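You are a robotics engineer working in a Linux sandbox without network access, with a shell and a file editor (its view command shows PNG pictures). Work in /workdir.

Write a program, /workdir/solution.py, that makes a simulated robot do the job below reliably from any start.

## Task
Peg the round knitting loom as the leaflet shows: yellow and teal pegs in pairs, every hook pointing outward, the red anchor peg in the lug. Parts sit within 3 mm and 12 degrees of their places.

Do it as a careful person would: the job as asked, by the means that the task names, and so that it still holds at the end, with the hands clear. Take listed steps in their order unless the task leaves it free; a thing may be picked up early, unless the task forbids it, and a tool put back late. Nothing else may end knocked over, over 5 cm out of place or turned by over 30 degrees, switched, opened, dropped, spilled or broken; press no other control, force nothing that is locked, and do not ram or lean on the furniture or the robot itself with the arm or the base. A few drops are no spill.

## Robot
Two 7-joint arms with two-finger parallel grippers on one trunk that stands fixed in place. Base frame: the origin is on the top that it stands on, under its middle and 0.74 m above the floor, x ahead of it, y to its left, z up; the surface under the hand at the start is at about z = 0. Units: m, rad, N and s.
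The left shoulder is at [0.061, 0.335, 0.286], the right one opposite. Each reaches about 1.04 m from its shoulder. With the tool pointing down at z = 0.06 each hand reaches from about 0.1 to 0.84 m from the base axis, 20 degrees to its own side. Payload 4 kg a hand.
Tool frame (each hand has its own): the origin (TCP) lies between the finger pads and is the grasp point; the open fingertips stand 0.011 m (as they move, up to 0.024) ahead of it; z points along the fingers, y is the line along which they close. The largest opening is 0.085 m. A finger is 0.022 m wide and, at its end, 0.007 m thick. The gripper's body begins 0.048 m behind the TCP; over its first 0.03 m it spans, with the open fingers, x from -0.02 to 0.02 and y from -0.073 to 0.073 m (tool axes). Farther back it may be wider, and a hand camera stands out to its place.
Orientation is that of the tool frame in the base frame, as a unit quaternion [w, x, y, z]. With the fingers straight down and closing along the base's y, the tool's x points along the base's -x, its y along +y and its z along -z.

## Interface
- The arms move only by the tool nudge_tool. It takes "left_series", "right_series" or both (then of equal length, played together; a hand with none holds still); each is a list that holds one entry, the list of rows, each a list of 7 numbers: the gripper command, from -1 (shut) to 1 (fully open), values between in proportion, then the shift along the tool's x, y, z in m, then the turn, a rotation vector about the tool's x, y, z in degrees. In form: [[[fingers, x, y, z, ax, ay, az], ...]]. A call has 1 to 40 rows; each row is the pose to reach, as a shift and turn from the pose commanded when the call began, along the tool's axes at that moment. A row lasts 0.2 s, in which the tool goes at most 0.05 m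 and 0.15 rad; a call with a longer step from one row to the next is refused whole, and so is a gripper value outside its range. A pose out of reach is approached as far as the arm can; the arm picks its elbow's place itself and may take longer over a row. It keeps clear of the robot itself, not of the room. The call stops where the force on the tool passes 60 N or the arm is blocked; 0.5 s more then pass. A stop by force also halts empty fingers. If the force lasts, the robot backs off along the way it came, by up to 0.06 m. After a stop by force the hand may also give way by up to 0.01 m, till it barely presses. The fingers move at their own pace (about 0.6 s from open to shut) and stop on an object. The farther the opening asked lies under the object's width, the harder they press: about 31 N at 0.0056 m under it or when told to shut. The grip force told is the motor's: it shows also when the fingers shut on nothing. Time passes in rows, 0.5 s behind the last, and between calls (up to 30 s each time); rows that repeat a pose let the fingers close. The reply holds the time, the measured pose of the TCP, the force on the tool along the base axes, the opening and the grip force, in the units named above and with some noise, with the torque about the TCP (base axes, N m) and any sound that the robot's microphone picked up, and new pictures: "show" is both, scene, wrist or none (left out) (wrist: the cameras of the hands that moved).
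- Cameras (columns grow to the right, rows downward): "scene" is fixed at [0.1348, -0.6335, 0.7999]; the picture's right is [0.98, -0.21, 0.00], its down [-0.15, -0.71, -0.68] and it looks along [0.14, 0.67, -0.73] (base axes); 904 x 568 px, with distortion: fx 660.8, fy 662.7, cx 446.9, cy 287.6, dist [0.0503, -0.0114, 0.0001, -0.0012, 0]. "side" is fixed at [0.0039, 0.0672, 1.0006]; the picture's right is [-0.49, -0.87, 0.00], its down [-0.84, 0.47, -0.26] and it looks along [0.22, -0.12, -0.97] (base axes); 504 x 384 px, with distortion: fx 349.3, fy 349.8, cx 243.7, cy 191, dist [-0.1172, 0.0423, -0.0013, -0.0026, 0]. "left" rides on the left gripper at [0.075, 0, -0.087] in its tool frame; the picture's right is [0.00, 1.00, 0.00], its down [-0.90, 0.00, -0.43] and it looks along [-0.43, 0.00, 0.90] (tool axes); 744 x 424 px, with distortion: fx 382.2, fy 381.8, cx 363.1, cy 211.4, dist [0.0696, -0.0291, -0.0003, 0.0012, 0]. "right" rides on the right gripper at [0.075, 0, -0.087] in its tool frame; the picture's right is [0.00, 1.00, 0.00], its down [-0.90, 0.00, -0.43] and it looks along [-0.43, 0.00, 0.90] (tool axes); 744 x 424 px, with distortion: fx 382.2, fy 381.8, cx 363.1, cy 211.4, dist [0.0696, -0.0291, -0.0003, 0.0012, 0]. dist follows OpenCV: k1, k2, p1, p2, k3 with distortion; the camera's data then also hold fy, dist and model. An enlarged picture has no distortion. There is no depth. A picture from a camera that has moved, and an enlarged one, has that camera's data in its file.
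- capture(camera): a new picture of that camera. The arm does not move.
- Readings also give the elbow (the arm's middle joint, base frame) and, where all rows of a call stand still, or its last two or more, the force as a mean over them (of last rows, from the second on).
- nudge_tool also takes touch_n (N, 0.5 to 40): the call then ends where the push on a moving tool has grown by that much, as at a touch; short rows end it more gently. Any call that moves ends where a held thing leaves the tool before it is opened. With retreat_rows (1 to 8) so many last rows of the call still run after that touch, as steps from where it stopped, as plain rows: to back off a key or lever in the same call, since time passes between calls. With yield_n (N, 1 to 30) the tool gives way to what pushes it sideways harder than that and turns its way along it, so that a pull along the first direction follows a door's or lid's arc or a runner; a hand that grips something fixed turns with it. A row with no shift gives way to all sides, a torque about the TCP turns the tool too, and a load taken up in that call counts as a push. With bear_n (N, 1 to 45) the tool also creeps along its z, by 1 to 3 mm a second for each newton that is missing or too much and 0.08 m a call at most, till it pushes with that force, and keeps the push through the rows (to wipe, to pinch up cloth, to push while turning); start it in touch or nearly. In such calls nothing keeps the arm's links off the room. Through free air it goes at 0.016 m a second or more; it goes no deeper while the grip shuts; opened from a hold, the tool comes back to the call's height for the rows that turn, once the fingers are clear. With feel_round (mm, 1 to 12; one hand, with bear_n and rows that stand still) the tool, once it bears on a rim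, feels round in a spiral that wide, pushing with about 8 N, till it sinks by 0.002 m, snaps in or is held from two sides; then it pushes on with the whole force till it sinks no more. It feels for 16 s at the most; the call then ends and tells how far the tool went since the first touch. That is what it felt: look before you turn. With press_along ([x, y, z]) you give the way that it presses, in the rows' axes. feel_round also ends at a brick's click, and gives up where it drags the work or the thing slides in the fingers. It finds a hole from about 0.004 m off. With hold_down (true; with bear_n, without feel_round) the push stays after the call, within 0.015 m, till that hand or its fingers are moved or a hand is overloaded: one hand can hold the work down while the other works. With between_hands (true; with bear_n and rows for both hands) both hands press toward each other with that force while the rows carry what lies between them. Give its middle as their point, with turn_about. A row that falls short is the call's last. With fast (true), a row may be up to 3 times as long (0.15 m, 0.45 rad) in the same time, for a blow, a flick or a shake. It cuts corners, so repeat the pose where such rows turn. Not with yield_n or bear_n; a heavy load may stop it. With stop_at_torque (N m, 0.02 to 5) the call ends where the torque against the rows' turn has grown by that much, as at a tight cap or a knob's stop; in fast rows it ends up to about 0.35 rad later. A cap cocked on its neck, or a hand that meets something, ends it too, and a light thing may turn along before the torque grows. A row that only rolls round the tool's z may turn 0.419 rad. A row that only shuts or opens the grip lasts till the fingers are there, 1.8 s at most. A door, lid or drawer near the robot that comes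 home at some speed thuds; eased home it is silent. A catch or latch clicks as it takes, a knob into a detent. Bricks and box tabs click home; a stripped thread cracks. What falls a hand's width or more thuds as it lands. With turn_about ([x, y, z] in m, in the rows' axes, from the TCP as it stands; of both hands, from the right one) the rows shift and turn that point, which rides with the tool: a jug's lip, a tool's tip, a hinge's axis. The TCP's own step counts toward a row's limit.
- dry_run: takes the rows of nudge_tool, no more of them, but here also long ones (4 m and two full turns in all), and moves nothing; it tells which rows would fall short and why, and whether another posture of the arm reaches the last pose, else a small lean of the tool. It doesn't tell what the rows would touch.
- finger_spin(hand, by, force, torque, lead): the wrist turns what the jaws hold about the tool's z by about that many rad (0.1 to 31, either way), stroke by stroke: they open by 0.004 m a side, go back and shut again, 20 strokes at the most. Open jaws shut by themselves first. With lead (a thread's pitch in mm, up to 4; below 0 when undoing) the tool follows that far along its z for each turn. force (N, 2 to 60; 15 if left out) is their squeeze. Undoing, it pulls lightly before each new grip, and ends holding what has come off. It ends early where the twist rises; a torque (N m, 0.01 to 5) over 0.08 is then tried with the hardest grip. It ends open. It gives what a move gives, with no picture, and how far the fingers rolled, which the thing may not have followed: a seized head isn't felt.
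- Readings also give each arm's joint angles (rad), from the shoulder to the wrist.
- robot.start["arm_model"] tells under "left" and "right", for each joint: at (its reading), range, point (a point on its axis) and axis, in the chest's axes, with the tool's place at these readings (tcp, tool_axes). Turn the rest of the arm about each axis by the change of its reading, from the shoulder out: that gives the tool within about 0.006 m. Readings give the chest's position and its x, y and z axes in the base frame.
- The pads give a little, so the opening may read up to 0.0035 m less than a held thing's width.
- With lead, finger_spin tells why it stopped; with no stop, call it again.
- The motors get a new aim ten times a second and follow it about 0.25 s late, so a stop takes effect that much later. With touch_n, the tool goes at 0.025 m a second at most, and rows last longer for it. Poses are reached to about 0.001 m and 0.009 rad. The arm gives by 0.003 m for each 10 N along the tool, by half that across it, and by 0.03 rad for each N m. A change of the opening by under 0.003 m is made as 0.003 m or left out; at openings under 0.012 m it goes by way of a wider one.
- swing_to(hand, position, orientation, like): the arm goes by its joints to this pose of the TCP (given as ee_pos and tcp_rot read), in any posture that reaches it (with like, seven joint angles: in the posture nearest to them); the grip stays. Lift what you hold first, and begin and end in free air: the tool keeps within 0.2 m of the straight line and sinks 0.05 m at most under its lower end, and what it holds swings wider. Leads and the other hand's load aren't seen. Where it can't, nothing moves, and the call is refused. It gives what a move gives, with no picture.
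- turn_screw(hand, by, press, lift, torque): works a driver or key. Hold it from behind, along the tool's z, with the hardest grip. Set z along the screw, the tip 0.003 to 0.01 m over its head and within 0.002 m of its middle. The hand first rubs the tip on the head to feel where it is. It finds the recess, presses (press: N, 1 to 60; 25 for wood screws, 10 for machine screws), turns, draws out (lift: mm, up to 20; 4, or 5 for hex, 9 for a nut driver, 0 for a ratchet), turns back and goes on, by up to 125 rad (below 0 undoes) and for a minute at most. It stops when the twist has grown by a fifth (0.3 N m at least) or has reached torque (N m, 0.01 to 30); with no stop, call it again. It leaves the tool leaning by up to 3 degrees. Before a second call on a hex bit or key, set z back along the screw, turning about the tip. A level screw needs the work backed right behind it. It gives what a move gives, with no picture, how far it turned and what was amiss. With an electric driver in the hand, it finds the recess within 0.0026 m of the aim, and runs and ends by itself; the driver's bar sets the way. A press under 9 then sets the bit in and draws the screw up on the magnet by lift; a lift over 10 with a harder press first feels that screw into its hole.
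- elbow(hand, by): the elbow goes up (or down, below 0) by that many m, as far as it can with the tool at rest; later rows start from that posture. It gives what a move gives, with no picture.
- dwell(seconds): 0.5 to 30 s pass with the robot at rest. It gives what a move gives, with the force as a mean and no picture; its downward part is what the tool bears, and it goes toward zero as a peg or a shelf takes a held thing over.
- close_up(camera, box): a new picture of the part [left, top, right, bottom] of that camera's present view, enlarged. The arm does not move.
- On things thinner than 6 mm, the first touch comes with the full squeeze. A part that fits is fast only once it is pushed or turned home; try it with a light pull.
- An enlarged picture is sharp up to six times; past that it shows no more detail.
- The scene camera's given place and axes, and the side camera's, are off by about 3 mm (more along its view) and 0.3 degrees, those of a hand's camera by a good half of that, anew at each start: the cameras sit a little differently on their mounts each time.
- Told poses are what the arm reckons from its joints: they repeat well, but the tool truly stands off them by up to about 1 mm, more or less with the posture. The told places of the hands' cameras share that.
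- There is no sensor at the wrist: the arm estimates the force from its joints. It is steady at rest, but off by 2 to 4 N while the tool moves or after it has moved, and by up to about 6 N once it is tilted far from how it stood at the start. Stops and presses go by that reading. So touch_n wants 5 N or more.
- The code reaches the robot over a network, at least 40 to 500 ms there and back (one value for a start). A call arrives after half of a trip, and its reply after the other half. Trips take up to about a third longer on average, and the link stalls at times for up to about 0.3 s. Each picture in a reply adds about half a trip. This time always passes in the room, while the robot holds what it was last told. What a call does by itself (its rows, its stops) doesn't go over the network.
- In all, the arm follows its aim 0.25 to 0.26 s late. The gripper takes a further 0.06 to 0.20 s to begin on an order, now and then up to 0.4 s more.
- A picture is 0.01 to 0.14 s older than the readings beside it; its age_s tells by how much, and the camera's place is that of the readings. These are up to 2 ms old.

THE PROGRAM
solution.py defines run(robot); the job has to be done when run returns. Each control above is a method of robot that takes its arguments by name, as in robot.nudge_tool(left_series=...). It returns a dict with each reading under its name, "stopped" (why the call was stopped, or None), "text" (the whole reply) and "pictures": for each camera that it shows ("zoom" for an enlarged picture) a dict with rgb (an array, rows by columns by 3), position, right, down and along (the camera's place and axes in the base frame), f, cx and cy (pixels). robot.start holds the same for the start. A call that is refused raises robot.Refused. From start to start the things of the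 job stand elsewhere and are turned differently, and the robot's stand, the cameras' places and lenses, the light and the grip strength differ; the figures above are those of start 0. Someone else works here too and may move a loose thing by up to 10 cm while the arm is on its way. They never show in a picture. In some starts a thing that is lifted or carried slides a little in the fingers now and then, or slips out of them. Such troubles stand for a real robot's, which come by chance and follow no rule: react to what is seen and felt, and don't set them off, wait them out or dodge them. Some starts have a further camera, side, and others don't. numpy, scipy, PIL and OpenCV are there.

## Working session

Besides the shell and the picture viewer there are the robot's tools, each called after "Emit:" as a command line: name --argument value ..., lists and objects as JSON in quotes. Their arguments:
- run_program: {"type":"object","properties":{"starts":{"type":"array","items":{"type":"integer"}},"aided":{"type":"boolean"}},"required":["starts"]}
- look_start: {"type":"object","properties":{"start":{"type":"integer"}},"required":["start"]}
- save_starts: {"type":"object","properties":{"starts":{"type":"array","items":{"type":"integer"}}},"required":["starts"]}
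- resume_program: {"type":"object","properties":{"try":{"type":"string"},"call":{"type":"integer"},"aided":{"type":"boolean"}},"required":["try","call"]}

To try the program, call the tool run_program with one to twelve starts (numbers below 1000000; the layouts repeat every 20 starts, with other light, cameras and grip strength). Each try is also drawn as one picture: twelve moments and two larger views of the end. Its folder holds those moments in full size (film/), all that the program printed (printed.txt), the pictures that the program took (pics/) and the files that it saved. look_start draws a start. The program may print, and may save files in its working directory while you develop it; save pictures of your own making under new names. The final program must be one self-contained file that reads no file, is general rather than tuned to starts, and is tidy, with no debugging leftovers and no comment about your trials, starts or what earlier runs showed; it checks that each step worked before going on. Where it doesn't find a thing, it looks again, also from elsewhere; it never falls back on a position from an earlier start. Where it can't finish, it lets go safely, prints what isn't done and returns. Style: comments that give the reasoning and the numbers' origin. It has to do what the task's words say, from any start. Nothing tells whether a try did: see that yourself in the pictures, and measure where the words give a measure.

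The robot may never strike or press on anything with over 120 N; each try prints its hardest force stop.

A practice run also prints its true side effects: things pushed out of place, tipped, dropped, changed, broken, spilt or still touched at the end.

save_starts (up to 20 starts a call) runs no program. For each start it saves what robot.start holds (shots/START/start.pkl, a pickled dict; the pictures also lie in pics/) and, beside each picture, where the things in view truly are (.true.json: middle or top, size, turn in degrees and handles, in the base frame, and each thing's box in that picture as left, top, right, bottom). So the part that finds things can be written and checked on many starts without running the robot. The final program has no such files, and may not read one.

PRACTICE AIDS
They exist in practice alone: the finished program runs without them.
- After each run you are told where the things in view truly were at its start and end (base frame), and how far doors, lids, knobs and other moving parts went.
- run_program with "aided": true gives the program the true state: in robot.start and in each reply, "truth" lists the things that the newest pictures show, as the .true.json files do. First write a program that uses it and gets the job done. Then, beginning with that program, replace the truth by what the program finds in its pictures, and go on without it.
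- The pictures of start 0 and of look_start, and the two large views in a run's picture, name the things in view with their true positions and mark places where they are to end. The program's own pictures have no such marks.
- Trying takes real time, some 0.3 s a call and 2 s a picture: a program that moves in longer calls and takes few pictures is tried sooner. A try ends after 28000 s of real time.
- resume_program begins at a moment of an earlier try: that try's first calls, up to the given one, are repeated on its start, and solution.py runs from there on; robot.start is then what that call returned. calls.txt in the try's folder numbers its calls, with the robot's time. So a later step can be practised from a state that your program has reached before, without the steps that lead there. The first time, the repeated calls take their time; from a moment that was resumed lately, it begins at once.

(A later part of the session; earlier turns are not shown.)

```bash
_wrap('push_home',lambda r,a,p,t: note('  push',r,'lag',(a[1].pose-a[1].aim)[:3,3]*1e3) or (r or _print('blocked')),Job)
_wrap('let_go',lambda r,a,p,t: note('  seated',_d(a[2],a[0].pegs[-1].pose),_truth(a[0].pegs[-1])),Job)
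_wrap('set_aside',lambda r,a,p,t: print('set aside'),Job)
JOB=[]
def run(robot):
    job=Job(robot); JOB[:]=[job]; t=time.process_time()
    if 'hook' in globals(): hook(job,robot)
    try:
        try: job.work()
        finally: job.finish()
    except Exception: note(traceback.format_exc()); _print(traceback.format_exc()[-600:])
    finally: pickle.dump(LOG,open('log.pkl','wb')); note('cpu %.0f'%(time.process_time()-t))
E
cat > dev/build.sh <<'E'
#!/bin/sh
cd /workdir; cat src/a_head.py src/b_vision.py src/c_hand.py src/d_job.py > dev/core.py
if [ "$1" = final ]; then cp dev/core.py solution.py; else cat dev/core.py dev/shim.py "$@" > solution.py; fi
python3 -m py_compile solution.py && wc -l solution.py
E
chmod +x dev/build.sh; dev/build.sh
cat > dev/t7.py <<'E'
import pickle,types,time,sys
exec(open('dev/core.py').read())
np.set_printoptions(precision=2,suppress=True,linewidth=200)
R=types.SimpleNamespace(start=pickle.load(open('shots/0/start.pkl','rb')))
for rx,ry in ((.312,-.03),(.262,.07),(.262,-.08),(.312,-.13)):
    J=Job(R); J.ring=shift([rx,ry,.031])
    cols={(0,-175):'T',(0,-220):'Y',(0,-265):'Y',(-70,-175):'T',(-70,-220):'Y',(-70,-265):'T',(0,175):'T',(0,220):'T',(0,265):'Y',(-70,175):'Y',(-70,220):'T',(-70,265):'Y'}
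    J.pegs=[Peg({'Y':'yellow','T':'teal'}[c],upright([rx+k[0]*MM,ry+k[1]*MM,.013],180),True) for k,c in cols.items()]+[Peg('red',upright([rx+.16,ry-.19,.009],70))]
    t=time.time(); out=[]
    for c in SHAPES:
        while J.empty(c):
            h,p,g,i=J.plan_standing(c,J.loose(c)); out.append('%s%d/%d/%d/%d'%(h.name[0],i,round(180-tilt(g)),(g[2,3]-p.shape.length)*1e3+.5,heading(g[:,0])))
            p.pose=J.seats(i)[0]
    print(rx,ry,out,round(time.time()-t,1))
    J.pegs.pop(0); p=Peg('teal',shift([rx+.1,ry+.1,.015])@turn(Z*30)@turn(Y*89)@turn(Z*80)); J.pegs.append(p); t=time.time(); r=J.plan_lying(p); print(r[0].name,p.pose@r[2],time.time()-t,J.plan_hand_over(r[0],Peg('teal',inv(r[2])),p)) if rx==.262 and ry>0 else 0
E
python3 dev/t7.py
```

```text
1330 solution.py
0.312 -0.03 ['r1/25/0/180', 'r0/25/0/180', 'r4/25/0/180', 'l8/25/0/180', 'l9/25/0/180', 'l5/25/0/180', 'r11/25/0/180', 'r2/25/0/180', 'r3/25/0/180', 'l6/25/0/180', 'l7/25/0/180', 'l10/25/0/180', 'r12/0/0/180'] 2.0
0.262 0.07 ['r5/25/0/180', 'r1/25/0/180', 'r4/25/0/180', 'l9/25/0/180', 'l8/25/0/180', 'l0/25/0/180', 'r3/25/0/180', 'r2/25/0/180', 'r6/25/0/180', 'l11/25/0/180', 'l10/25/0/180', 'l7/25/0/180', 'r12/0/0/0'] 1.9
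left [[-0.87 -0.5   0.02  0.37]
 [-0.5   0.87  0.01  0.17]
 [-0.02 -0.   -1.    0.04]
 [ 0.    0.    0.    1.  ]] 6.830733299255371 (array([[ 0.25,  0.87, -0.43,  0.36],
       [ 0.43, -0.5 , -0.75,  0.  ],
       [-0.87, -0.  , -0.5 ,  0.24],
       [ 0.  ,  0.  ,  0.  ,  1.  ]]), array([[-0.91,  0.  ,  0.42,  0.  ],
       [ 0.  ,  1.  ,  0.  ,  0.  ],
       [-0.42,  0.  , -0.91,  0.07],
       [ 0.  ,  0.  ,  0.  ,  1.  ]]))
0.262 -0.08 ['r0/25/0/180', 'r4/25/0/180', 'r1/25/0/180', 'l5/25/0/180', 'l8/25/0/180', 'l9/25/0/180', 'r2/25/0/180', 'r3/25/0/180', 'r11/25/0/180', 'l7/25/0/180', 'l6/25/0/180', 'l10/25/0/180', 'r12/12/5/0'] 1.9
0.312 -0.13 ['r0/25/0/180', 'r1/25/0/180', 'r4/25/0/180', 'l5/25/0/180', 'l9/25/0/180', 'l8/25/0/180', 'r3/25/0/180', 'r2/25/0/180', 'r11/25/0/180', 'l7/25/0/180', 'l6/25/0/180', 'l10/25/0/180', 'r12/12/5/0'] 1.9
```

```bash
cd /workdir && wc -l src/*.py dev/*.py && cat dev/build.sh && cat src/a_head.py
```

```text
   288 src/a_head.py
   321 src/b_vision.py
   152 src/c_hand.py
   514 src/d_job.py
   169 dev/aided1.py
    92 dev/base.py
    21 dev/chk.py
    32 dev/col.py
  1275 dev/core.py
    25 dev/fit.py
    28 dev/fitpeg.py
    59 dev/fitring.py
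    92 dev/motion.py
    35 dev/off.py
    18 dev/sheet.py
    55 dev/shim.py
     8 dev/show.py
    46 dev/sil.py
    17 dev/t1.py
    18 dev/t2.py
    25 dev/t3.py
    16 dev/t4.py
    45 dev/t5.py
    35 dev/t6.py
    15 dev/t7.py
  3401 total
#!/bin/sh
cd /workdir; cat src/a_head.py src/b_vision.py src/c_hand.py src/d_job.py > dev/core.py
if [ "$1" = final ]; then cp dev/core.py solution.py; else cat dev/core.py dev/shim.py "$@" > solution.py; fi
python3 -m py_compile solution.py && wc -l solution.py
"""Peg the round knitting loom: six yellow pegs, six teal pegs, then the red anchor peg.

Everything is found with the two hand cameras. The parts' shapes are known, so a pose is measured
by fitting a shape's outline to the edges in a picture. A peg is taken by its head, measured in
the fingers in the same picture as its socket, and let go only once it is felt and seen to be home.
A peg that has fallen is lifted by its shaft and handed, head first, to the other hand.

Poses are 4 x 4 matrices in the base frame. Lengths are in m unless they are scaled by MM, and
angles are in degrees unless they are joint angles.
"""
import itertools

import cv2
import numpy as np
from numpy.linalg import inv, norm
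from scipy import ndimage
from scipy.optimize import linear_sum_assignment
from scipy.spatial.transform import Rotation

MM = 1e-3
X, Y, Z = np.eye(3)


class Setback(Exception):
    """A step did not work. The message says what was seen or felt."""


# ---------------------------------------------------------------------------------------- geometry

def pose(rotation=np.eye(3), position=(0, 0, 0)):
    T = np.eye(4)
    T[:3, :3], T[:3, 3] = rotation, position
    return T


def shift(vector):
    return pose(position=vector)


def turn(vector):
    """The pose that turns by a rotation vector."""
    return pose(Rotation.from_rotvec(vector, degrees=True).as_matrix())


def turn_of(T):
    return Rotation.from_matrix(T[:3, :3]).as_rotvec(degrees=True)


def apply(T, points):
    return points @ T[:3, :3].T + T[:3, 3]


def heading(vector):
    return np.degrees(np.arctan2(vector[1], vector[0]))


def tilt(T):
    return np.degrees(np.arccos(np.clip(T[2, 2], -1, 1)))


def upright(position, yaw):
    return shift(position) @ turn(Z * yaw)


def frame(axis, side):
    """The rotation that has its z along `axis` and its x as near to `side` as that allows."""
    axis, across = axis / norm(axis), np.cross(axis, side) / norm(np.cross(axis, side))
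    return pose(np.c_[np.cross(across, axis), across, axis])


def pointing_down(azimuth, lean):
    """A tool that points down, with its camera on the side `azimuth` and leaning toward it."""
    return turn(Z * azimuth) @ turn(Y * lean) @ turn(X * 180)


def ramp(value, low, high):
    return np.clip((value - low) / (high - low), 0, 1)


def circle(radius, count=32):
    angles = np.arange(count) * 2 * np.pi / count
    return radius * np.c_[np.cos(angles), np.sin(angles)]


def rectangle(half_x, half_y):
    return np.array([[1, 1], [-1, 1], [-1, -1], [1, -1]]) * [half_x, half_y]


def layers(*sections):
    """The points of flat sections, each given as (xy, z) in mm."""
    return np.vstack([np.c_[xy, np.full(len(xy), z)] for xy, z in sections]) * MM


# ----------------------------------------------------------------------------------------- the kit
# All sizes were measured on the parts themselves, in enlarged pictures from several sides.

class PegShape:
    """A peg as three convex pieces: tenon, shaft and head.

    Its frame lies at the tenon's tip, with z along the shaft and x across the tenon's thin side,
    which is the way that a hook points.
    """
    TENON = 14 * MM

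    def __init__(self, *head):
        self.pieces = [layers((rectangle(1.5, 3.2), 0), (rectangle(2.8, 4.5), 1.3),
                              (rectangle(2.8, 4.5), 15)),
                       layers((circle(5.95), 14), (circle(5.95), head[0][1] + 1)),
                       layers(*head)]
        self.length = head[-1][1] * MM
        self.width = 2 * self.pieces[2][:, 1].max()
        shaft = layers(*[(circle(6, 12), z) for z in np.arange(14, head[0][1], 3)])
        self.surface = np.vstack([self.pieces[0], shaft, self.pieces[2]])

    def outline(self, view, T, sunk):
        """Points on the silhouette (in the peg's frame) and its outward normals in the picture.

        A peg that is `sunk` in a socket shows no tenon.
        """
        hulls = []
        for piece in self.pieces[sunk:]:
            uv = view.project(apply(T, piece))
            order = cv2.convexHull(uv.astype(np.float32), returnPoints=False).ravel()
            order = np.r_[order, order[0]]
            side = np.diff(uv[order], axis=0)
            length = norm(side, axis=1)
            normal = side[:, ::-1] * [1, -1] / length[:, None]
            way = np.r_[0, np.cumsum(length)]
            at = np.arange(0.01, way[-1], 0.7 * MM * view.scale(T))
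            points = np.c_[tuple(np.interp(at, way, column) for column in piece[order].T)]
            hulls.append((points, normal[np.searchsorted(way, at) - 1],
                          normal, (normal * uv[order[1:]]).sum(1)))
        shown = []
        for hull in hulls:
            uv = view.project(apply(T, hull[0]))
            shown.append(np.all([(uv @ other[2].T - other[3]).max(1) > 1
                                 for other in hulls if other is not hull], axis=0))
        return tuple(np.vstack([hull[k][keep] for hull, keep in zip(hulls, shown)]) for k in (0, 1))


HOOK = np.array([[11.65, 0.6], [10.95, 1.5], [3.15, 6.45], [1.75, 6.65], [-3.05, 6.2],
                 [-4.5, 5.5], [-7.55, 0.8]])
HOOK = np.vstack([HOOK, HOOK * [1, -1]])
LOOM_PEG = PegShape((HOOK, 53.2), (HOOK, 57.4), (HOOK * 0.91, 58))
ANCHOR_PEG = PegShape((circle(5.95), 32.9), (circle(9.47), 36.1), (circle(9.47), 40.15),
                      (circle(7.75), 42))

# The leaflet's steps 2, 3 and 4, in their order.
SHAPES = {"yellow": LOOM_PEG, "teal": LOOM_PEG, "red": ANCHOR_PEG}

# The ring's frame lies in the middle of its top face, with the lug on -x. The leaflet's view from
# above shows, anticlockwise from the lug, two yellow pegs and two teal ones, three times over.
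# Each place is the pose of a peg that is home, with its hook outward.
SOCKETS = [(("yellow", "teal")[k // 2 % 2],
            turn(Z * (195 + 30 * k)) @ shift([64 * MM, 0, -PegShape.TENON])) for k in range(12)]
SOCKETS.append(("red", turn(Z * 180) @ shift([92 * MM, 0, -PegShape.TENON])))

# Heights over the table: the board's mat, the racks' tops and the ring's top.
MAT, RACK_TOP, RING_TOP = 9 * MM, 27 * MM, 31 * MM
RING_OUTER, RING_INNER = 78, 50


class RingShape:
    """The ring's edges: both borders of the chamfers on its two rims and round its sockets."""

    def __init__(self):
        points, downhill = [], []
        for radius, z, sense in ((RING_OUTER - 2, 0, 1), (RING_OUTER, -2, 1),
                                 (RING_INNER + 2, 0, -1), (RING_INNER, -2, -1)):
            points.append(layers((circle(radius, 120), z)))
            downhill.append(layers((circle(sense / MM, 120), 0)))
        walls = [([s, t], [-s, 0]) for s in (-1, 1) for t in (-0.6, -0.2, 0.2, 0.6)]
        walls += [([t, s], [0, -s]) for s in (-1, 1) for t in (-0.5, 0, 0.5)]
        spots, inward = np.array(walls).transpose(1, 0, 2)
        for (_, socket), (chamfer, z) in itertools.product(SOCKETS, ((1.35, 14), (0, 12.5))):
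            points.append(apply(socket, layers((spots * [3.02, 4.7] - inward * chamfer, z))))
            downhill.append(layers((inward / MM, 0)) @ socket[:3, :3].T)
        self.points, self.downhill = np.vstack(points), np.vstack(downhill)

    def outline(self, view, T, sunk):
        """The edge points that can be seen, and the edges' normals in the picture."""
        sight = apply(inv(T), view.camera[:3, 3]) - self.points
        # The chamfers slope at about 45 degrees, so their lower borders hide from flatter views.
        shown = (self.points[:, 2] > -MM) | ((sight * self.downhill).sum(1) > -0.6 * sight[:, 2])
        points, along = self.points[shown], np.cross(Z, self.downhill[shown])
        side = view.project(apply(T, points + along * MM)) - view.project(apply(T, points))
        return points, side[:, ::-1] * [1, -1] / norm(side, axis=1)[:, None]


RING = RingShape()


def furniture():
    """Points, 3 mm apart, on all that stands still, in the ring's frame: what the hands must miss."""
    def slab(x, y, half_x, half_y):
        xs, ys = (np.linspace(-half, half, int(half / 1.5) + 1) for half in (half_x, half_y))
        return np.array(list(itertools.product(x + xs, y + ys)))

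    ring = [circle(radius, 160) for radius in np.linspace(RING_INNER, RING_OUTER, 10)]
    lug, board, holder = slab(-92, 0, 14, 14), slab(45, 0, 160, 410), slab(70, -175, 13, 18)
    racks = [slab(x, y, 13, 66) for x in (0, -70) for y in (-220, 220)]
    posts = [circle(6.5, 12) + middle for middle in rectangle(43, 74.5)]
    parts = [(board, MAT / MM)]
    for blocks, top in ((ring + [lug], RING_TOP), (racks + posts + [holder], RACK_TOP)):
        parts += itertools.product(blocks, top / MM - np.array([0, 6, 12]))
    # The leaflet leans back on its stand, behind the board.
    across = np.arange(-230, 231, 10)
    parts += [(np.c_[np.full(len(across), 222 + 0.7 * z), across], z) for z in range(0, 275, 10)]
    return layers(*parts) - Z * RING_TOP


FURNITURE = furniture()


class Peg:
    """A peg's pose, and whether its tenon is sunk in a socket."""

    def __init__(self, colour, T, sunk=False):
        self.colour, self.shape, self.pose, self.sunk = colour, SHAPES[colour], T, sunk

    @property
    def middle(self):
        return apply(self.pose, Z * self.shape.length / 2)

    @property
    def surface(self):
        return apply(self.pose, self.shape.surface)


# ---------------------------------------------------------------------------------------- the hand

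# The hand camera in the tool frame, as the robot's description gives it.
MOUNT = shift([0.075, 0, -0.087]) @ turn(Y * -25.5) @ turn(Z * 90)
FINGERTIP = 24 * MM


def hand_boxes(opening):
    """The hand as boxes (low corner, high corner) in the tool frame, measured in pictures of it.

    The first six are the fingers, whose tips draw back by 13 mm as they open fully.
    """
    gap, back = opening / 2 / MM, 13 * (opening / 0.085) ** 2
    finger = np.array([[[-11, gap, -14], [11, gap + 7, 24]],            # pad
                       [[-7.5, gap, -14], [7.5, gap + 13.5, 18]],       # the pad's back
                       [[-14, gap, -32], [14, gap + 34, -11]]])         # links
    finger[:, :, 2] -= back
    body = [[[-20, -70, -78], [20, 70, -32]],        # knuckles
            [[-55, -43, -330], [43, 43, -78]],       # housing and wrist
            [[0, -16, -118], [100, 16, -78]],        # camera
            [[0, -48, -165], [80, 48, -135]]]        # the wrist's vision module
    return np.vstack([finger, np.sort(finger * [1, -1, 1], axis=1), body]) * MM


def corners(box):
    return np.array(list(itertools.product(*box.T)))


def clearance(tool, opening, points):
    """The room between the hand at this pose and the nearest of the points, up to 10 mm."""
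    local = apply(inv(tool), points)
    local = local[(np.abs(local[:, :2]) < 0.11).all(1) & (local[:, 2] < FINGERTIP + 10 * MM)]
    return min(np.maximum(low - local, local - high).max(1).min(initial=10 * MM)
               for low, high in hand_boxes(opening))


def head_grips(shape):
    """The tool poses, in a peg's frame, that take it by the two sides of its head, best first.

    The camera is best on the side away from the hook: it then rides over the middle of the ring.
    Leaning toward it lets it see the tenon well, and lets an arm reach close to its own base.
    """
    return [shift(Z * (shape.length + rise * MM)) @ pointing_down(azimuth, lean)
            for azimuth in (180, 0) for rise in (0, 5, 10) for lean in (25, 12, 0)]


def shaft_grips(peg):
    """The tool poses, in a lying peg's frame, that take it across its shaft from above, best first.

    The fingertips pass the axis by a few mm only, since the mat lies just 6 mm under it. Grips
    near the tenon come first: they leave the head free for the other hand.
    """
    level = inv(pose(peg.pose[:3, :3])) @ frame(peg.pose[:3, 2], -Z)
    return [shift(Z * along * MM) @ level @ turn(Z * roll) @ turn(Y * (90 + pitch)) @ turn(Z * flip)
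            @ shift(Z * (past * MM - FINGERTIP))
            for along in np.arange(10, peg.shape.length / MM - 5, 6) for flip in (0, 180)
            for past in (4.5, 3) for pitch in (0, -20, 20, -40, 40) for roll in (0, -15, 15, -30, 30)]
```

```bash
cd /workdir && cat src/b_vision.py
```

```text
# ---------------------------------------------------------------------------------------- pictures

# Pictures are flattened onto a map of the table: cells of 2 mm, rows along y, columns along x.
CELL, MAP_CORNER, MAP_SIZE = 2 * MM, np.array([0.0, -0.7]), (350, 700)


class View:
    """An enlarged picture from a hand's camera; such pictures have no distortion."""

    def __init__(self, hand, picture):
        self.hand, self.tool = hand, hand.pose
        self.f, self.centre = picture["f"], np.array([picture["cx"], picture["cy"]])
        self.rgb = picture["rgb"].astype(np.float32) / 255
        self.colours = colour_maps(self.rgb)
        self.open = np.ones(self.rgb.shape[:2], np.uint8)
        for box in hand_boxes(hand.width)[:6]:
            self.blank(self.open, apply(self.tool, corners(box)))

    @property
    def camera(self):
        return self.tool @ self.hand.mount

    def project(self, points):
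        local = apply(inv(self.camera), points)
        return self.centre + self.f * local[..., :2] / np.maximum(local[..., 2:], 0.01)

    def scale(self, T):
        """Pixels per m at the pose T."""
        return self.f / max((inv(self.camera) @ T)[2, 3], 0.05)

    def blank(self, mask, points):
        hull = cv2.convexHull(np.round(self.project(points)).astype(np.int32))
        cv2.fillConvexPoly(mask, hull, 0)

    def without(self, pegs):
        """The part of the picture that neither the fingers nor these pegs cover."""
        mask = self.open.copy()
        for peg in pegs:
            for piece in peg.shape.pieces[peg.sunk:]:
                # Widened by 2 mm, for the error of a pose that was measured from elsewhere.
                self.blank(mask, np.vstack([apply(peg.pose, piece) + step * 2 * MM
                                            for step in (X, -X, Y, -Y, Z)]))
        return mask

    def flatten(self, image, height):
        """The image as it falls on the map, for things at that height."""
        lens = np.array([[self.f, 0, self.centre[0]], [0, self.f, self.centre[1]], [0, 0, 1]])
        cells = np.array([[CELL, 0, MAP_CORNER[0]], [0, CELL, MAP_CORNER[1]],
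                          [0, 0, height], [0, 0, 1]])
        return cv2.warpPerspective(image.astype(np.float32), lens @ inv(self.camera)[:3] @ cells,
                                   MAP_SIZE, flags=cv2.INTER_LINEAR | cv2.WARP_INVERSE_MAP)

    def edges(self, uv, normals, reach, colour):
        """The edges within `reach` pixels along each normal: their offsets and strengths (0 to 1).

        With a colour, an edge counts as far as that colour lies inside it and not outside.
        """
        offsets = np.arange(-reach - 4, reach + 4.01, 0.5)
        line = uv[:, None] + offsets[:, None] * normals[:, None]
        across = (normals[:, ::-1] * [1, -1])[:, None]

        def profile(image):
            return np.mean([cv2.remap(image, (line + k * across).astype(np.float32), None,
                                      cv2.INTER_LINEAR, borderMode=cv2.BORDER_REPLICATE)
                            for k in (-1, 0, 1)], axis=0)

        rgb = profile(self.rgb)
        slope = norm(ndimage.gaussian_filter1d(rgb, 1.8, axis=1, order=1), axis=2)
        before, after = np.roll(slope, 1, 1), np.roll(slope, -1, 1)
        peak = (slope > before) & (slope >= after) & (np.abs(offsets) <= reach)
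        # Contrast is taken relative to the brightness, so that shade and sun count alike.
        strength = peak * ramp(slope / (rgb.max(2) + 0.15), 0.006, 0.04)
        if colour:
            share = profile(self.colours[colour])
            strength *= ramp(np.roll(share, 6, 1) - np.roll(share, -6, 1), -0.02, 0.5)
        # A parabola through the three samples round a peak places it between them.
        return offsets + (before - after) / np.minimum(before - 2 * slope + after, -1e-9) / 4, strength


def colour_maps(rgb):
    """How surely (0 to 1) each pixel shows a peg of each colour, or the blue mat.

    Measured hues: red -5 to 8, ring 14 to 29, racks and table from 27, yellow 36 to 50, teal 150
    to 185 and mat 200 to 218. Yellow differs from wood in (G - B) / R: 0.5 against 0.3 at most.
    """
    smooth = cv2.GaussianBlur(rgb, (0, 0), 0.8)
    hue, saturation, value = cv2.split(cv2.cvtColor(smooth, cv2.COLOR_RGB2HSV))
    lit = ramp(value, 0.05, 0.12)

    def near(middle, full, none):
        return lit * ramp(np.abs((hue - middle + 180) % 360 - 180), none, full)

    yellowness = (smooth[..., 1] - smooth[..., 2]) / (value + 0.01)
    return {"yellow": near(50, 18, 24) * ramp(yellowness, 0.27, 0.42),
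            "teal": near(160, 28, 38) * ramp(saturation, 0.12, 0.3),
            "red": near(-10, 18, 24) * ramp(saturation, 0.2, 0.4),
            "mat": near(215, 20, 30) * ramp(saturation, 0.04, 0.12)}


def fit(views, shape, start, spread, colour=None, sunk=False, pivot=0.0, masks=None):
    """Move a shape from the pose `start` until its outline lies on the edges in the views.

    `spread` tells how far off the start may be: mm along and degrees about the shape's own axes,
    at the point `pivot` up its z. Every outline point is drawn to the edges near it, and "near"
    shrinks step by step to a quarter of a millimetre, which sheds the false ones. Returns the
    pose, and the share of the outline that found an edge.
    """
    def posed(state):
        step = state * spread
        return start @ shift(step[:3] * MM + Z * pivot) @ turn(step[3:]) @ shift(-Z * pivot)

    masks = masks or [view.open for view in views]
    state, support = np.zeros(6), 0.0
    widest = max(max(spread[:3]), 0.5 * max(spread[3:5]), 0.15 * spread[5])
    for near in np.r_[np.geomspace(widest, 0.25, 7), 0.25]:
        T, nudged = posed(state), [posed(state + 0.01 * unit) for unit in np.eye(6)]
        rates, pulls, weights = [], [], []
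        for view, mask in zip(views, masks):
            points, normals = shape.outline(view, T, sunk)
            uv = view.project(apply(T, points))
            seen = ndimage.map_coordinates(mask, uv.T[::-1], order=0) > 0
            if not seen.any():
                continue
            points, normals, uv = points[seen], normals[seen], uv[seen]
            per_mm = view.scale(T) * MM
            width = max(near * per_mm, 0.6)
            offsets, strength = view.edges(uv, normals, int(3 * width) + 1, colour)
            strength = strength * np.exp(-0.5 * (offsets / width) ** 2)
            total = strength.sum(1)
            pulls.append((strength * offsets).sum(1) / (total + 1e-6) / width)
            weights.append(total / (total + 0.2))
            rates.append(np.c_[tuple(((view.project(apply(N, points)) - uv) * normals).sum(1)
                                     for N in nudged)] / 0.01 / width)
        if sum(map(len, weights)) < 30:
            return start, 0.0
        rate, pull, weight = map(np.concatenate, (rates, pulls, weights))
        support = ramp(weight, 0, 0.6).mean()
        state += np.linalg.solve(rate.T * weight @ rate + np.eye(6), rate.T * weight @ pull - state)
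    return posed(state), support


def colour_on_map(views, masks, colour, heights):
    """For each cell of the map, the mean of a colour over these heights and how often it was seen."""
    total, seen = 0, 0
    for view, mask in zip(views, masks):
        for height in heights:
            total = total + view.flatten(view.colours[colour] * mask, height)
            seen = seen + view.flatten(mask, height)
    return total / np.maximum(seen, 0.5 * len(heights)), seen / len(heights)


def peaks(score, least, apart):
    """The places (x, y) of the map's highest scores, best first."""
    score, found = score.copy(), []
    while score.max() > least:
        cell = cv2.minMaxLoc(score)[3]
        found.append(MAP_CORNER + CELL * np.array(cell))
        cv2.circle(score, cell, round(apart / CELL), 0, -1)
    return found


def band_mean(image, inner, outer):
    """The mean of the map over a ring of these radii (mm) round each cell."""
    cells = np.arange(-50, 51) * CELL / MM
    radius = np.hypot(*np.meshgrid(cells, cells))
    kernel = ((radius >= inner) & (radius <= outer)).astype(np.float32)
    return cv2.filter2D(image, -1, kernel / kernel.sum())


def best(fits):
    return max(fits, key=lambda result: result[1])


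def spot_ring(views):
    """Where the mat shows a ring-shaped gap: mat in the middle and all round, none between."""
    mat, seen = colour_on_map(views, [view.open for view in views], "mat", [RING_TOP])
    other = np.minimum(seen, 1) * (1 - mat)
    score = band_mean(mat, 0, 45) * band_mean(other, 53, 76) * band_mean(mat, 83, 95)
    return [np.r_[xy, RING_TOP] for xy in peaks(score, 0.3, 0.1)]


def measure_ring(views, middle, pegs):
    """The ring's pose as each of the close views has it, or None if they don't show it."""
    rings = []
    for view in views:
        # The twelve sockets give the yaw but for a multiple of 30 degrees.
        masks = [view.without(pegs)]
        ring, _ = best(fit([view], RING, upright(middle, yaw), [4, 4, 2, 0.05, 0.05, 4], masks=masks)
                       for yaw in range(-15, 15, 5))
        ring, support = fit([view], RING, ring, [2, 2, 2, 0.05, 0.05, 1], masks=masks)
        if support < 0.55:
            return None
        yaw = heading((inv(rings[0]) @ ring)[:, 0]) if rings else 0
        rings.append(ring @ turn(Z * -30 * round(yaw / 30)))

    def lug_score(yaw):
        """The lug settles the rest: no mat just inside its border, and a dark hole in its middle."""
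        score = 0
        for view, ring in zip(views, rings):
            def mean(image, radius):
                uv = view.project(apply(ring @ turn(Z * yaw) @ SOCKETS[-1][1], layers((circle(radius), 14))))
                return ndimage.map_coordinates(image.astype(np.float32), uv.T[::-1], order=0).mean()
            grey = view.rgb.max(2)
            score += (mean(view.open, 10) * (1 - mean(view.colours["mat"], 10))
                      * (1 - mean(grey, 1.5) / (mean(grey, 10) + 0.01)))
        return score

    yaw = max(range(0, 360, 30), key=lug_score)
    return [ring @ turn(Z * yaw) for ring in rings] if lug_score(yaw) > 0.15 else None


def within_kit(ring, xy):
    """Whether a place is on or beside the board, and short of the leaflet with its coloured drawings."""
    x, y, _ = apply(inv(ring), np.r_[xy, 0])
    return -0.25 < x < 0.21 and abs(y) < 0.52


def spot_racked(views, colour, ring):
    """The loom pegs of this colour that stand in the racks, the surest first."""
    heights = RACK_TOP + np.arange(4, 45, 5) * MM
    score = band_mean(colour_on_map(views, [view.open for view in views], colour, heights)[0], 0, 5)
    found = []
    for xy in peaks(score, 0.4, 0.025):
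        if within_kit(ring, xy) and ground(ring, xy) > MAT + MM:
            # The racks' sockets take a tenon two ways only: along the ring's x or against it.
            starts = [upright(np.r_[xy, RACK_TOP - PegShape.TENON], heading(sense * ring[:, 0]))
                      for sense in (1, -1)]
            T, support = best(fit(views, LOOM_PEG, start, [2, 2, 0.1, 0.1, 0.1, 1], colour, sunk=True)
                              for start in starts)
            if support > 0.45:
                found.append(Peg(colour, T, sunk=True))
    return found


def ground(ring, xy):
    """The height of what stands still at a place."""
    points = apply(ring, FURNITURE)
    return points[norm(points[:, :2] - xy, axis=1) < 3 * MM, 2].max(initial=0)


def spot_strays(view, colour, ring, known):
    """Rough places of patches of this colour that no known peg explains."""
    height = MAT + 12 * MM
    patch = view.flatten(view.colours[colour] * view.without(known), height)
    # A peg fills a disc of 5 mm radius, but never most of one of 30 mm, as a cloth would.
    score = band_mean(patch, 0, 5) * (band_mean(patch, 0, 30) < 0.55)
    places = []
    for xy in peaks(score * (0.5 + band_mean(patch, 0, 20)), 0.3, 0.06):
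        if within_kit(ring, xy):
            places.append(np.r_[xy, height])
    return places


def measure_stray(views, colour, guess, ring, known):
    """The pose of a peg that may stand, lean or lie, from close views all round; or None."""
    shape = SHAPES[colour]
    masks = [view.without(known) for view in views]
    blurred = [cv2.GaussianBlur(view.colours[colour] * mask, (0, 0), 4 * MM * view.scale(shift(guess)))
               for view, mask in zip(views, masks)]

    def share(points):
        return sum(ndimage.map_coordinates(image, np.moveaxis(view.project(points), -1, 0)[::-1], order=0)
                   for view, image in zip(views, blurred)) * (points[..., 2] > 0)

    # The peg's axis is the one stretch of its length that lies deep in its colour in every view.
    middles = np.mgrid[-50:51:2.5, -50:51:2.5, 4:60:2.5].reshape(3, -1).T * MM + guess * [1, 1, 0]
    middles = middles[np.argsort(-share(middles))[:500]]
    axes = np.array([(turn(Z * azimuth) @ turn(Y * slope))[:3, 2]
                     for slope in range(10, 91, 10) for azimuth in range(0, 360, 10)])
    stretch = axes[:, None] * np.linspace(-0.45, 0.45, 7)[:, None] * shape.length
    score = share(middles[:, None, None] + stretch).mean(2)
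    which, way = np.unravel_index(score.argmax(), score.shape)
    middle, axis = middles[which], axes[way]

    found = []
    for sense, roll in itertools.product((1, -1), range(0, 360, 45)):
        start = shift(middle) @ frame(sense * axis, Z) @ turn(Z * roll) @ shift(-Z * shape.length / 2)
        T, support = fit(views, shape, start, [3, 3, 5, 8, 8, 20], colour, False, shape.length / 2, masks)
        found.append((Peg(colour, T), support))
    if axis[2] > 0.85:
        # A peg that stands is known to be plumb and on the ground or in a socket, which is surer.
        top = ground(ring, middle[:2])
        sunk = bool(top > MAT + MM)
        for yaw in range(0, 360, 30):
            start = upright(np.r_[middle[:2], top - sunk * shape.TENON], yaw)
            T, support = fit(views, shape, start, [3, 3, 0.5, 0.2, 0.2, 15], colour, sunk, masks=masks)
            found.append((Peg(colour, T, sunk), support + 0.08))
    peg = best(found)[0]
    return peg if remeasure(views, peg, masks) > 0.5 else None


def remeasure(views, peg, masks=None):
    """Bring a peg's pose up to date from views of where it should be. Returns the fit's support."""
    spread = [2, 2, 0.3, 0.5, 0.5, 5] if tilt(peg.pose) < 3 else [1.5, 1.5, 1.5, 2, 2, 8]
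    peg.pose, support = fit(views, peg.shape, peg.pose, spread, peg.colour, peg.sunk,
                            peg.shape.length / 2, masks)
    return support


def measure_held(view, held, sunk=False):
    """A held peg's pose in the tool frame, and the fit's support.

    The peg can slide between the pads, so the fit also starts from places that it may have slid
    to. The camera looks in between the pads, and nothing hides the peg.
    """
    masks = [np.ones_like(view.open)]
    pivot = np.clip(-held.pose[:3, 3] @ held.pose[:3, 2], 0, held.shape.length)

    def attempt(x, z, pitch, roll):
        start = view.tool @ shift([x * MM, 0, z * MM]) @ turn(Y * pitch) @ held.pose @ turn(Z * roll)
        return fit([view], held.shape, start, [2, 2, 2, 3, 3, 8], held.colour, sunk, pivot, masks)

    T, support = attempt(0, 0, 0, 0)
    if support < 0.93:
        slides = [(x, z, pitch, 0) for x, z, pitch in itertools.product((-5, 0, 5), (-5, 0, 5, 10), (-12, 0, 12))]
        slid = best(attempt(*slide) for slide in slides + [(0, 0, 0, -25), (0, 0, 0, 25)])
        if slid[1] > support + 0.04:
            T, support = slid
    return inv(view.tool) @ T, support
```

```bash
cd /workdir && cat src/c_hand.py dev/shim.py dev/sheet.py
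```

```text
# ---------------------------------------------------------------------------------------- the arms

OPEN, SHUT = 0.085, 0.0
# With the TCP this high, a carried peg's tip clears the tops of the seated pegs by 25 mm.
TRAVEL_HEIGHT = 0.16


def raised(T, height=TRAVEL_HEIGHT):
    return shift(Z * max(height - T[2, 3], 0)) @ T


class Hand:
    """One arm with its gripper and its camera. `held` is a Peg whose pose is in the tool frame."""

    def __init__(self, robot, name):
        self.robot, self.name, self.side = robot, name, {"left": 1, "right": -1}[name]
        self.reply = start = robot.start
        self.aim, self.opening, self.held = self.pose, OPEN, None
        self.mount, self.lens = MOUNT, start["pictures"][name]
        # Out beside the board and high up: clear of the other hand and of all that stands there.
        self.rest = shift([0.36, 0.42 * self.side, 0.28]) @ pointing_down(0, 0)

        model = start["arm_model"][name]
        chest = pose(np.array(start["chest axes"]).T, start["chest position"])
        self.zero, self.limits = np.array(model["at"]), np.array(model["range"])
        self.pivots = apply(chest, np.array(model["point"]))
        self.axes = np.array(model["axis"]) @ chest[:3, :3].T
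        self.axes /= norm(self.axes, axis=1)[:, None]
        tool = chest @ pose(np.array(model["tool_axes"]).T, model["tcp"])
        self.tool = shift(tool[:3, 3]) @ turn(turn_of(tool))

    @property
    def pose(self):
        rotation = Rotation.from_quat(np.roll(self.reply[self.name + "_tcp_rot"], -1))
        return pose(rotation.as_matrix(), self.reply[self.name + "_ee_pos"])

    @property
    def width(self):
        return self.reply[self.name + "_grip_width"]

    @property
    def grips(self):
        """Whether the shut fingers have a peg between them: those read 9 to 20 mm."""
        return self.opening == SHUT and 4 * MM < self.width < 22 * MM

    def forward(self, joints):
        """The tool's pose at these joint angles, and the joints' pivots and axes."""
        T, pivots, axes = np.eye(4), [], []
        turns = Rotation.from_rotvec(self.axes * (joints - self.zero)[:, None]).as_matrix()
        for rotation, pivot, axis in zip(turns, self.pivots, self.axes):
            pivots.append(apply(T, pivot))
            axes.append(T[:3, :3] @ axis)
            T = T @ pose(rotation, pivot - rotation @ pivot)
        return T @ self.tool, np.array(pivots), np.array(axes)

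    def joints(self, goal):
        """The joint angles for a tool pose with the elbow straight up, or None.

        Joint 3 stays at zero for that, which keeps the elbow off the trunk and the other arm.
        """
        wrist = goal[:3, 3] - 0.31 * goal[:3, 2] - self.pivots[0]
        joints = np.array([np.radians(heading(wrist)) * self.axes[0, 2], 0.4, 0, 1.9, 0, 0.85, 0])
        T, _, axes = self.forward(joints)
        joints[6] = np.radians(heading((inv(T) @ goal)[:, 0])) * (axes[6] @ T[:3, 2])
        for _ in range(25):
            T, pivots, axes = self.forward(joints)
            error = np.r_[goal[:3, 3] - T[:3, 3], 0.3 * np.radians(turn_of(goal @ inv(T)))]
            if norm(error) < 2 * MM:
                return (joints + np.pi) % (2 * np.pi) - np.pi
            rate = np.vstack([np.cross(axes, T[:3, 3] - pivots).T, 0.3 * axes.T]) * [1, 1, 0, 1, 1, 1, 1]
            step = rate.T @ np.linalg.solve(rate @ rate.T + 1e-4 * np.eye(6), error)
            joints += step * min(1, 0.5 / np.abs(step).max())
        return None

    def strain(self, goal):
        """A cost that grows as a pose brings a joint near its limit, and is infinite out of reach."""
        joints = self.joints(goal)
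        if joints is None:
            return np.inf
        margin = np.minimum(joints - self.limits[:, 0], self.limits[:, 1] - joints).min()
        return np.exp(-margin / 0.08) if margin > 0.03 else np.inf

    def call(self, control, goal, give, **arguments):
        """Send a move. It has failed if it was stopped, or ended more than `give` off its goal."""
        try:
            self.reply = control(**arguments)
        except self.robot.Refused as refusal:
            raise Setback(f"the {self.name} arm refused a move: {refusal}")
        miss = inv(goal) @ self.pose
        if self.reply["stopped"] or norm(miss[:3, 3]) > give or norm(turn_of(miss)) > 4:
            # The robot's next rows then count from where the tool is, not from the goal.
            self.aim = self.pose
            raise Setback(self.reply["stopped"] or f"the {self.name} arm fell short of a pose")
        self.aim = goal

    def move(self, *goals, opening=None, step=0.03, give=4 * MM, **options):
        """Go straight from goal to goal, by at most `step` and 8 degrees a row, and settle."""
        self.opening = self.opening if opening is None else opening
        rows, here = [], self.aim
        for goal in goals:
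            way, spin = goal[:3, 3] - here[:3, 3], turn_of(inv(here) @ goal)
            count = int(max(norm(way) / step, norm(spin) / 8)) + 1
            rows += [shift(way * k / count) @ here @ turn(spin * k / count) for k in range(1, count + 1)]
            here = goal
        rows.append(here)
        # Twenty rows turn less than half a circle, so their rotation vectors don't wrap round.
        for first in range(0, len(rows), 20):
            part = rows[first:first + 20]
            series = [[2 * self.opening / OPEN - 1, *T[:3, 3].tolist(), *turn_of(T).tolist()]
                      for T in inv(self.aim) @ part]
            self.call(self.robot.nudge_tool, part[-1], give, **{self.name + "_series": [series]}, **options)

    def set_fingers(self, opening):
        self.move(self.aim, opening=opening, give=15 * MM)

    def travel(self, goal):
        """Rise, cross over everything, and come down to the goal."""
        start, over = raised(self.aim), raised(goal)
        first, last = self.joints(start), self.joints(over)
        if last is None:
            raise Setback(f"the {self.name} arm can't reach a pose")
        if self.held and first is not None:
            # Rows keep a peg level on its way. Those that the joints would take stay in reach.
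            height = min(start[2, 3], over[2, 3])
            between = [raised(self.forward(joints)[0], height) for joints in np.linspace(first, last, 6)[1:-1]]
            near = np.abs(first - last).max() < 0.3
            self.move(start, *([] if near else between), over, goal)
            return
        if start[2, 3] > self.aim[2, 3] + 5 * MM:
            self.move(start)
        self.call(self.robot.swing_to, over, 4 * MM, hand=self.name, position=over[:3, 3].tolist(),
                  orientation=np.roll(Rotation.from_matrix(over[:3, :3]).as_quat(), 1).tolist(),
                  like=last.tolist())
        if over[2, 3] > goal[2, 3]:
            self.move(goal)

    def park(self):
        if not np.allclose(self.aim, self.rest):
            self.travel(self.rest)

    def look(self, point, zoom):
        """A picture centred on a point, as far as the camera's field allows."""
        local = apply(inv(self.pose @ self.mount), point)
        middle = [self.lens["cx"], self.lens["cy"]] + self.lens["f"] * local[:2] / local[2]
        size = np.array(self.lens["rgb"].shape[1::-1])
        half = size / zoom / 2
        middle = np.clip(middle, half, size - half)
        reply = self.robot.close_up(camera=self.name, box=np.r_[middle - half, middle + half].tolist())
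        self.reply = {**self.reply, **reply}
        return View(self, reply["pictures"]["zoom"])



# ======================= development shim (not part of the final program) =======================
import pickle, time, traceback, sys
LOG=[]; TRUTH=[]; _print=print; CFG={}
np.set_printoptions(precision=1,suppress=True,linewidth=200)
def note(*a):
    with open('notes.txt','a') as f: f.write(' '.join(map(str,a))+'\n')
def print(*a):
    note('##',*a); _print(*[str(x)[:110] for x in a])
def _who():
    f=sys._getframe(2); n=[]
    while f and len(n)<3:
        if not f.f_code.co_name.startswith(('<','_','look_from','wide_views')): n.append(f.f_code.co_name)
        f=f.f_back
    return '/'.join(n[:2])
_look=Hand.look
def _look2(self,point,zoom):
    v=_look(self,point,zoom); p=self.reply['pictures']['zoom']; t=self.reply.get('truth')
    if t: TRUTH[:]=t
    v.index=len(LOG)
    LOG.append(dict(tag=_who(),hand=self.name,pic=dict(p,rgb=cv2.imencode('.png',p['rgb'])[1]),pose=self.pose,truth=t,width=self.width,mount=self.mount,point=point,
        held=self.held and (self.held.colour,self.held.pose.copy()),ring=JOB[0].ring,pegs=[(q.colour,q.pose.copy(),q.sunk) for q in JOB[0].pegs],clock=self.reply['clock']))
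    return v
Hand.look=_look2
def _d(A,B): D=inv(A)@B; return np.r_[D[:3,3]*1e3,turn_of(D)]
def _truth(peg):
    c=apply(peg.pose,np.array([2.05*MM*(peg.shape is LOOM_PEG),0,peg.shape.length/2])); T=[t for t in TRUTH if 'peg' in t['name']]
    if not T: return ''
    t=min(T,key=lambda t:norm(t['centre']-c)); return 'truth-est %s tilt %d/%d yaw %d'%((t['centre']-c)*1e3,t['tilt'],tilt(peg.pose),(t['yaw']-heading(peg.pose[:,0]))%180-90)
def _wrap(name,after,owner=None):
    f=getattr(owner,name) if owner else globals()[name]
    def _w(*a,**k):
        t=time.process_time(); pre=[x.pose.copy() if isinstance(x,Peg) else None for x in a]; r=f(*a,**k); after(r,a,pre,time.process_time()-t); return r
    setattr(owner,name,_w) if owner else globals().__setitem__(name,_w)
_wrap('remeasure',lambda r,a,p,t: note('  #%d remeasure'%a[0][0].index,a[1].colour,'%.2f'%r,_d(p[1],a[1].pose),_truth(a[1])))
_wrap('measure_held',lambda r,a,p,t: note('  #%d held %.2f'%(a[0].index,r[1]),_d(p[1],r[0]),'w %.1f'%(a[0].hand.width*1e3),_truth(Peg(a[1].colour,a[0].tool@r[0]))))
_wrap('measure_stray',lambda r,a,p,t: note('  stray',a[2]*1e3,r and (r.middle*1e3,round(tilt(r.pose)),r.sunk),'%.1fs'%t))
_wrap('see_ring',lambda r,a,p,t: note('  ring',_d(a[0].ring,r)),Job)
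_wrap('calibrate',lambda r,a,p,t: note('calib',a[1].name,r is not None and np.r_[r[:3,3]*1e3,heading(r[:,0])],_d(MOUNT,a[1].mount)[:3]),Job)
_wrap('survey',lambda r,a,p,t: note('survey',[(q.colour[0],*np.round((q.pose-a[0].ring)[:2,3]*1e3).astype(int).tolist(),round(heading(q.pose[:,0]))) for q in a[0].pegs]),Job)
def _plan(r,a,p,t): note('plan %.1fs'%t,r and (r[0].name,r[1].colour,r[1].middle*1e3,'grip',r[2][:3,3]*1e3,round(180-tilt(r[2])),round(heading(r[2][:,0])),'socket',r[3]),'t=%d'%a[0].hands[0].reply['clock'])
_wrap('plan_standing',_plan,Job); _wrap('plan_lying',_plan,Job)
_wrap('plan_hand_over',lambda r,a,p,t: note('  handover plan %.1fs'%t,r and (r[0][:3,2],r[1][:3,3]*1e3,round(180-tilt(r[1])),round(heading(r[1][:,0])))),Job)
_wrap('push_home',lambda r,a,p,t: note('  push',r,'lag',(a[1].pose-a[1].aim)[:3,3]*1e3) or (r or _print('blocked')),Job)
_wrap('let_go',lambda r,a,p,t: note('  seated',_d(a[2],a[0].pegs[-1].pose),_truth(a[0].pegs[-1])),Job)
_wrap('set_aside',lambda r,a,p,t: print('set aside'),Job)
JOB=[]
def run(robot):
    job=Job(robot); JOB[:]=[job]; t=time.process_time()
    if 'hook' in globals(): hook(job,robot)
    try:
        try: job.work()
        finally: job.finish()
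    except Exception: note(traceback.format_exc()); _print(traceback.format_exc()[-600:])
    finally: pickle.dump(LOG,open('log.pkl','wb')); note('cpu %.0f'%(time.process_time()-t))
import pickle,cv2,numpy as np,sys,re,glob
def load(run):
    L=pickle.load(open(glob.glob('runs/'+run+'*')[0]+'/log.pkl','rb'))
    for e in L:
        if 'pic' in e: e['pic']['rgb']=cv2.imdecode(e['pic']['rgb'],1)
    return L
def sheet(ims,cols=3,w=620,name='pics/a.jpg'):
    ims=[cv2.resize(i,(w,int(w*424/744)),interpolation=cv2.INTER_AREA) for i in ims]
    while len(ims)%cols: ims.append(ims[0]*0)
    cv2.imwrite(name,np.vstack([np.hstack(ims[i:i+cols]) for i in range(0,len(ims),cols)]),[1,92])
if __name__=='__main__':
    ims=[]
    for run in sys.argv[1].split(','):
        for i,e in enumerate(load(run)):
            if 'pic' in e and re.search(sys.argv[2],e['tag']+' #%d#'%i):
                im=e['pic']['rgb'][:,:,::-1].copy(); cv2.putText(im,f"{run} {i} {e['hand'][0]} {e['tag']}",(5,20),0,0.7,(0,0,255),2); ims.append(im)
    c=int(sys.argv[3]) if len(sys.argv)>3 else 3
    sheet(ims[:24],c,min(744,1800//c))
```

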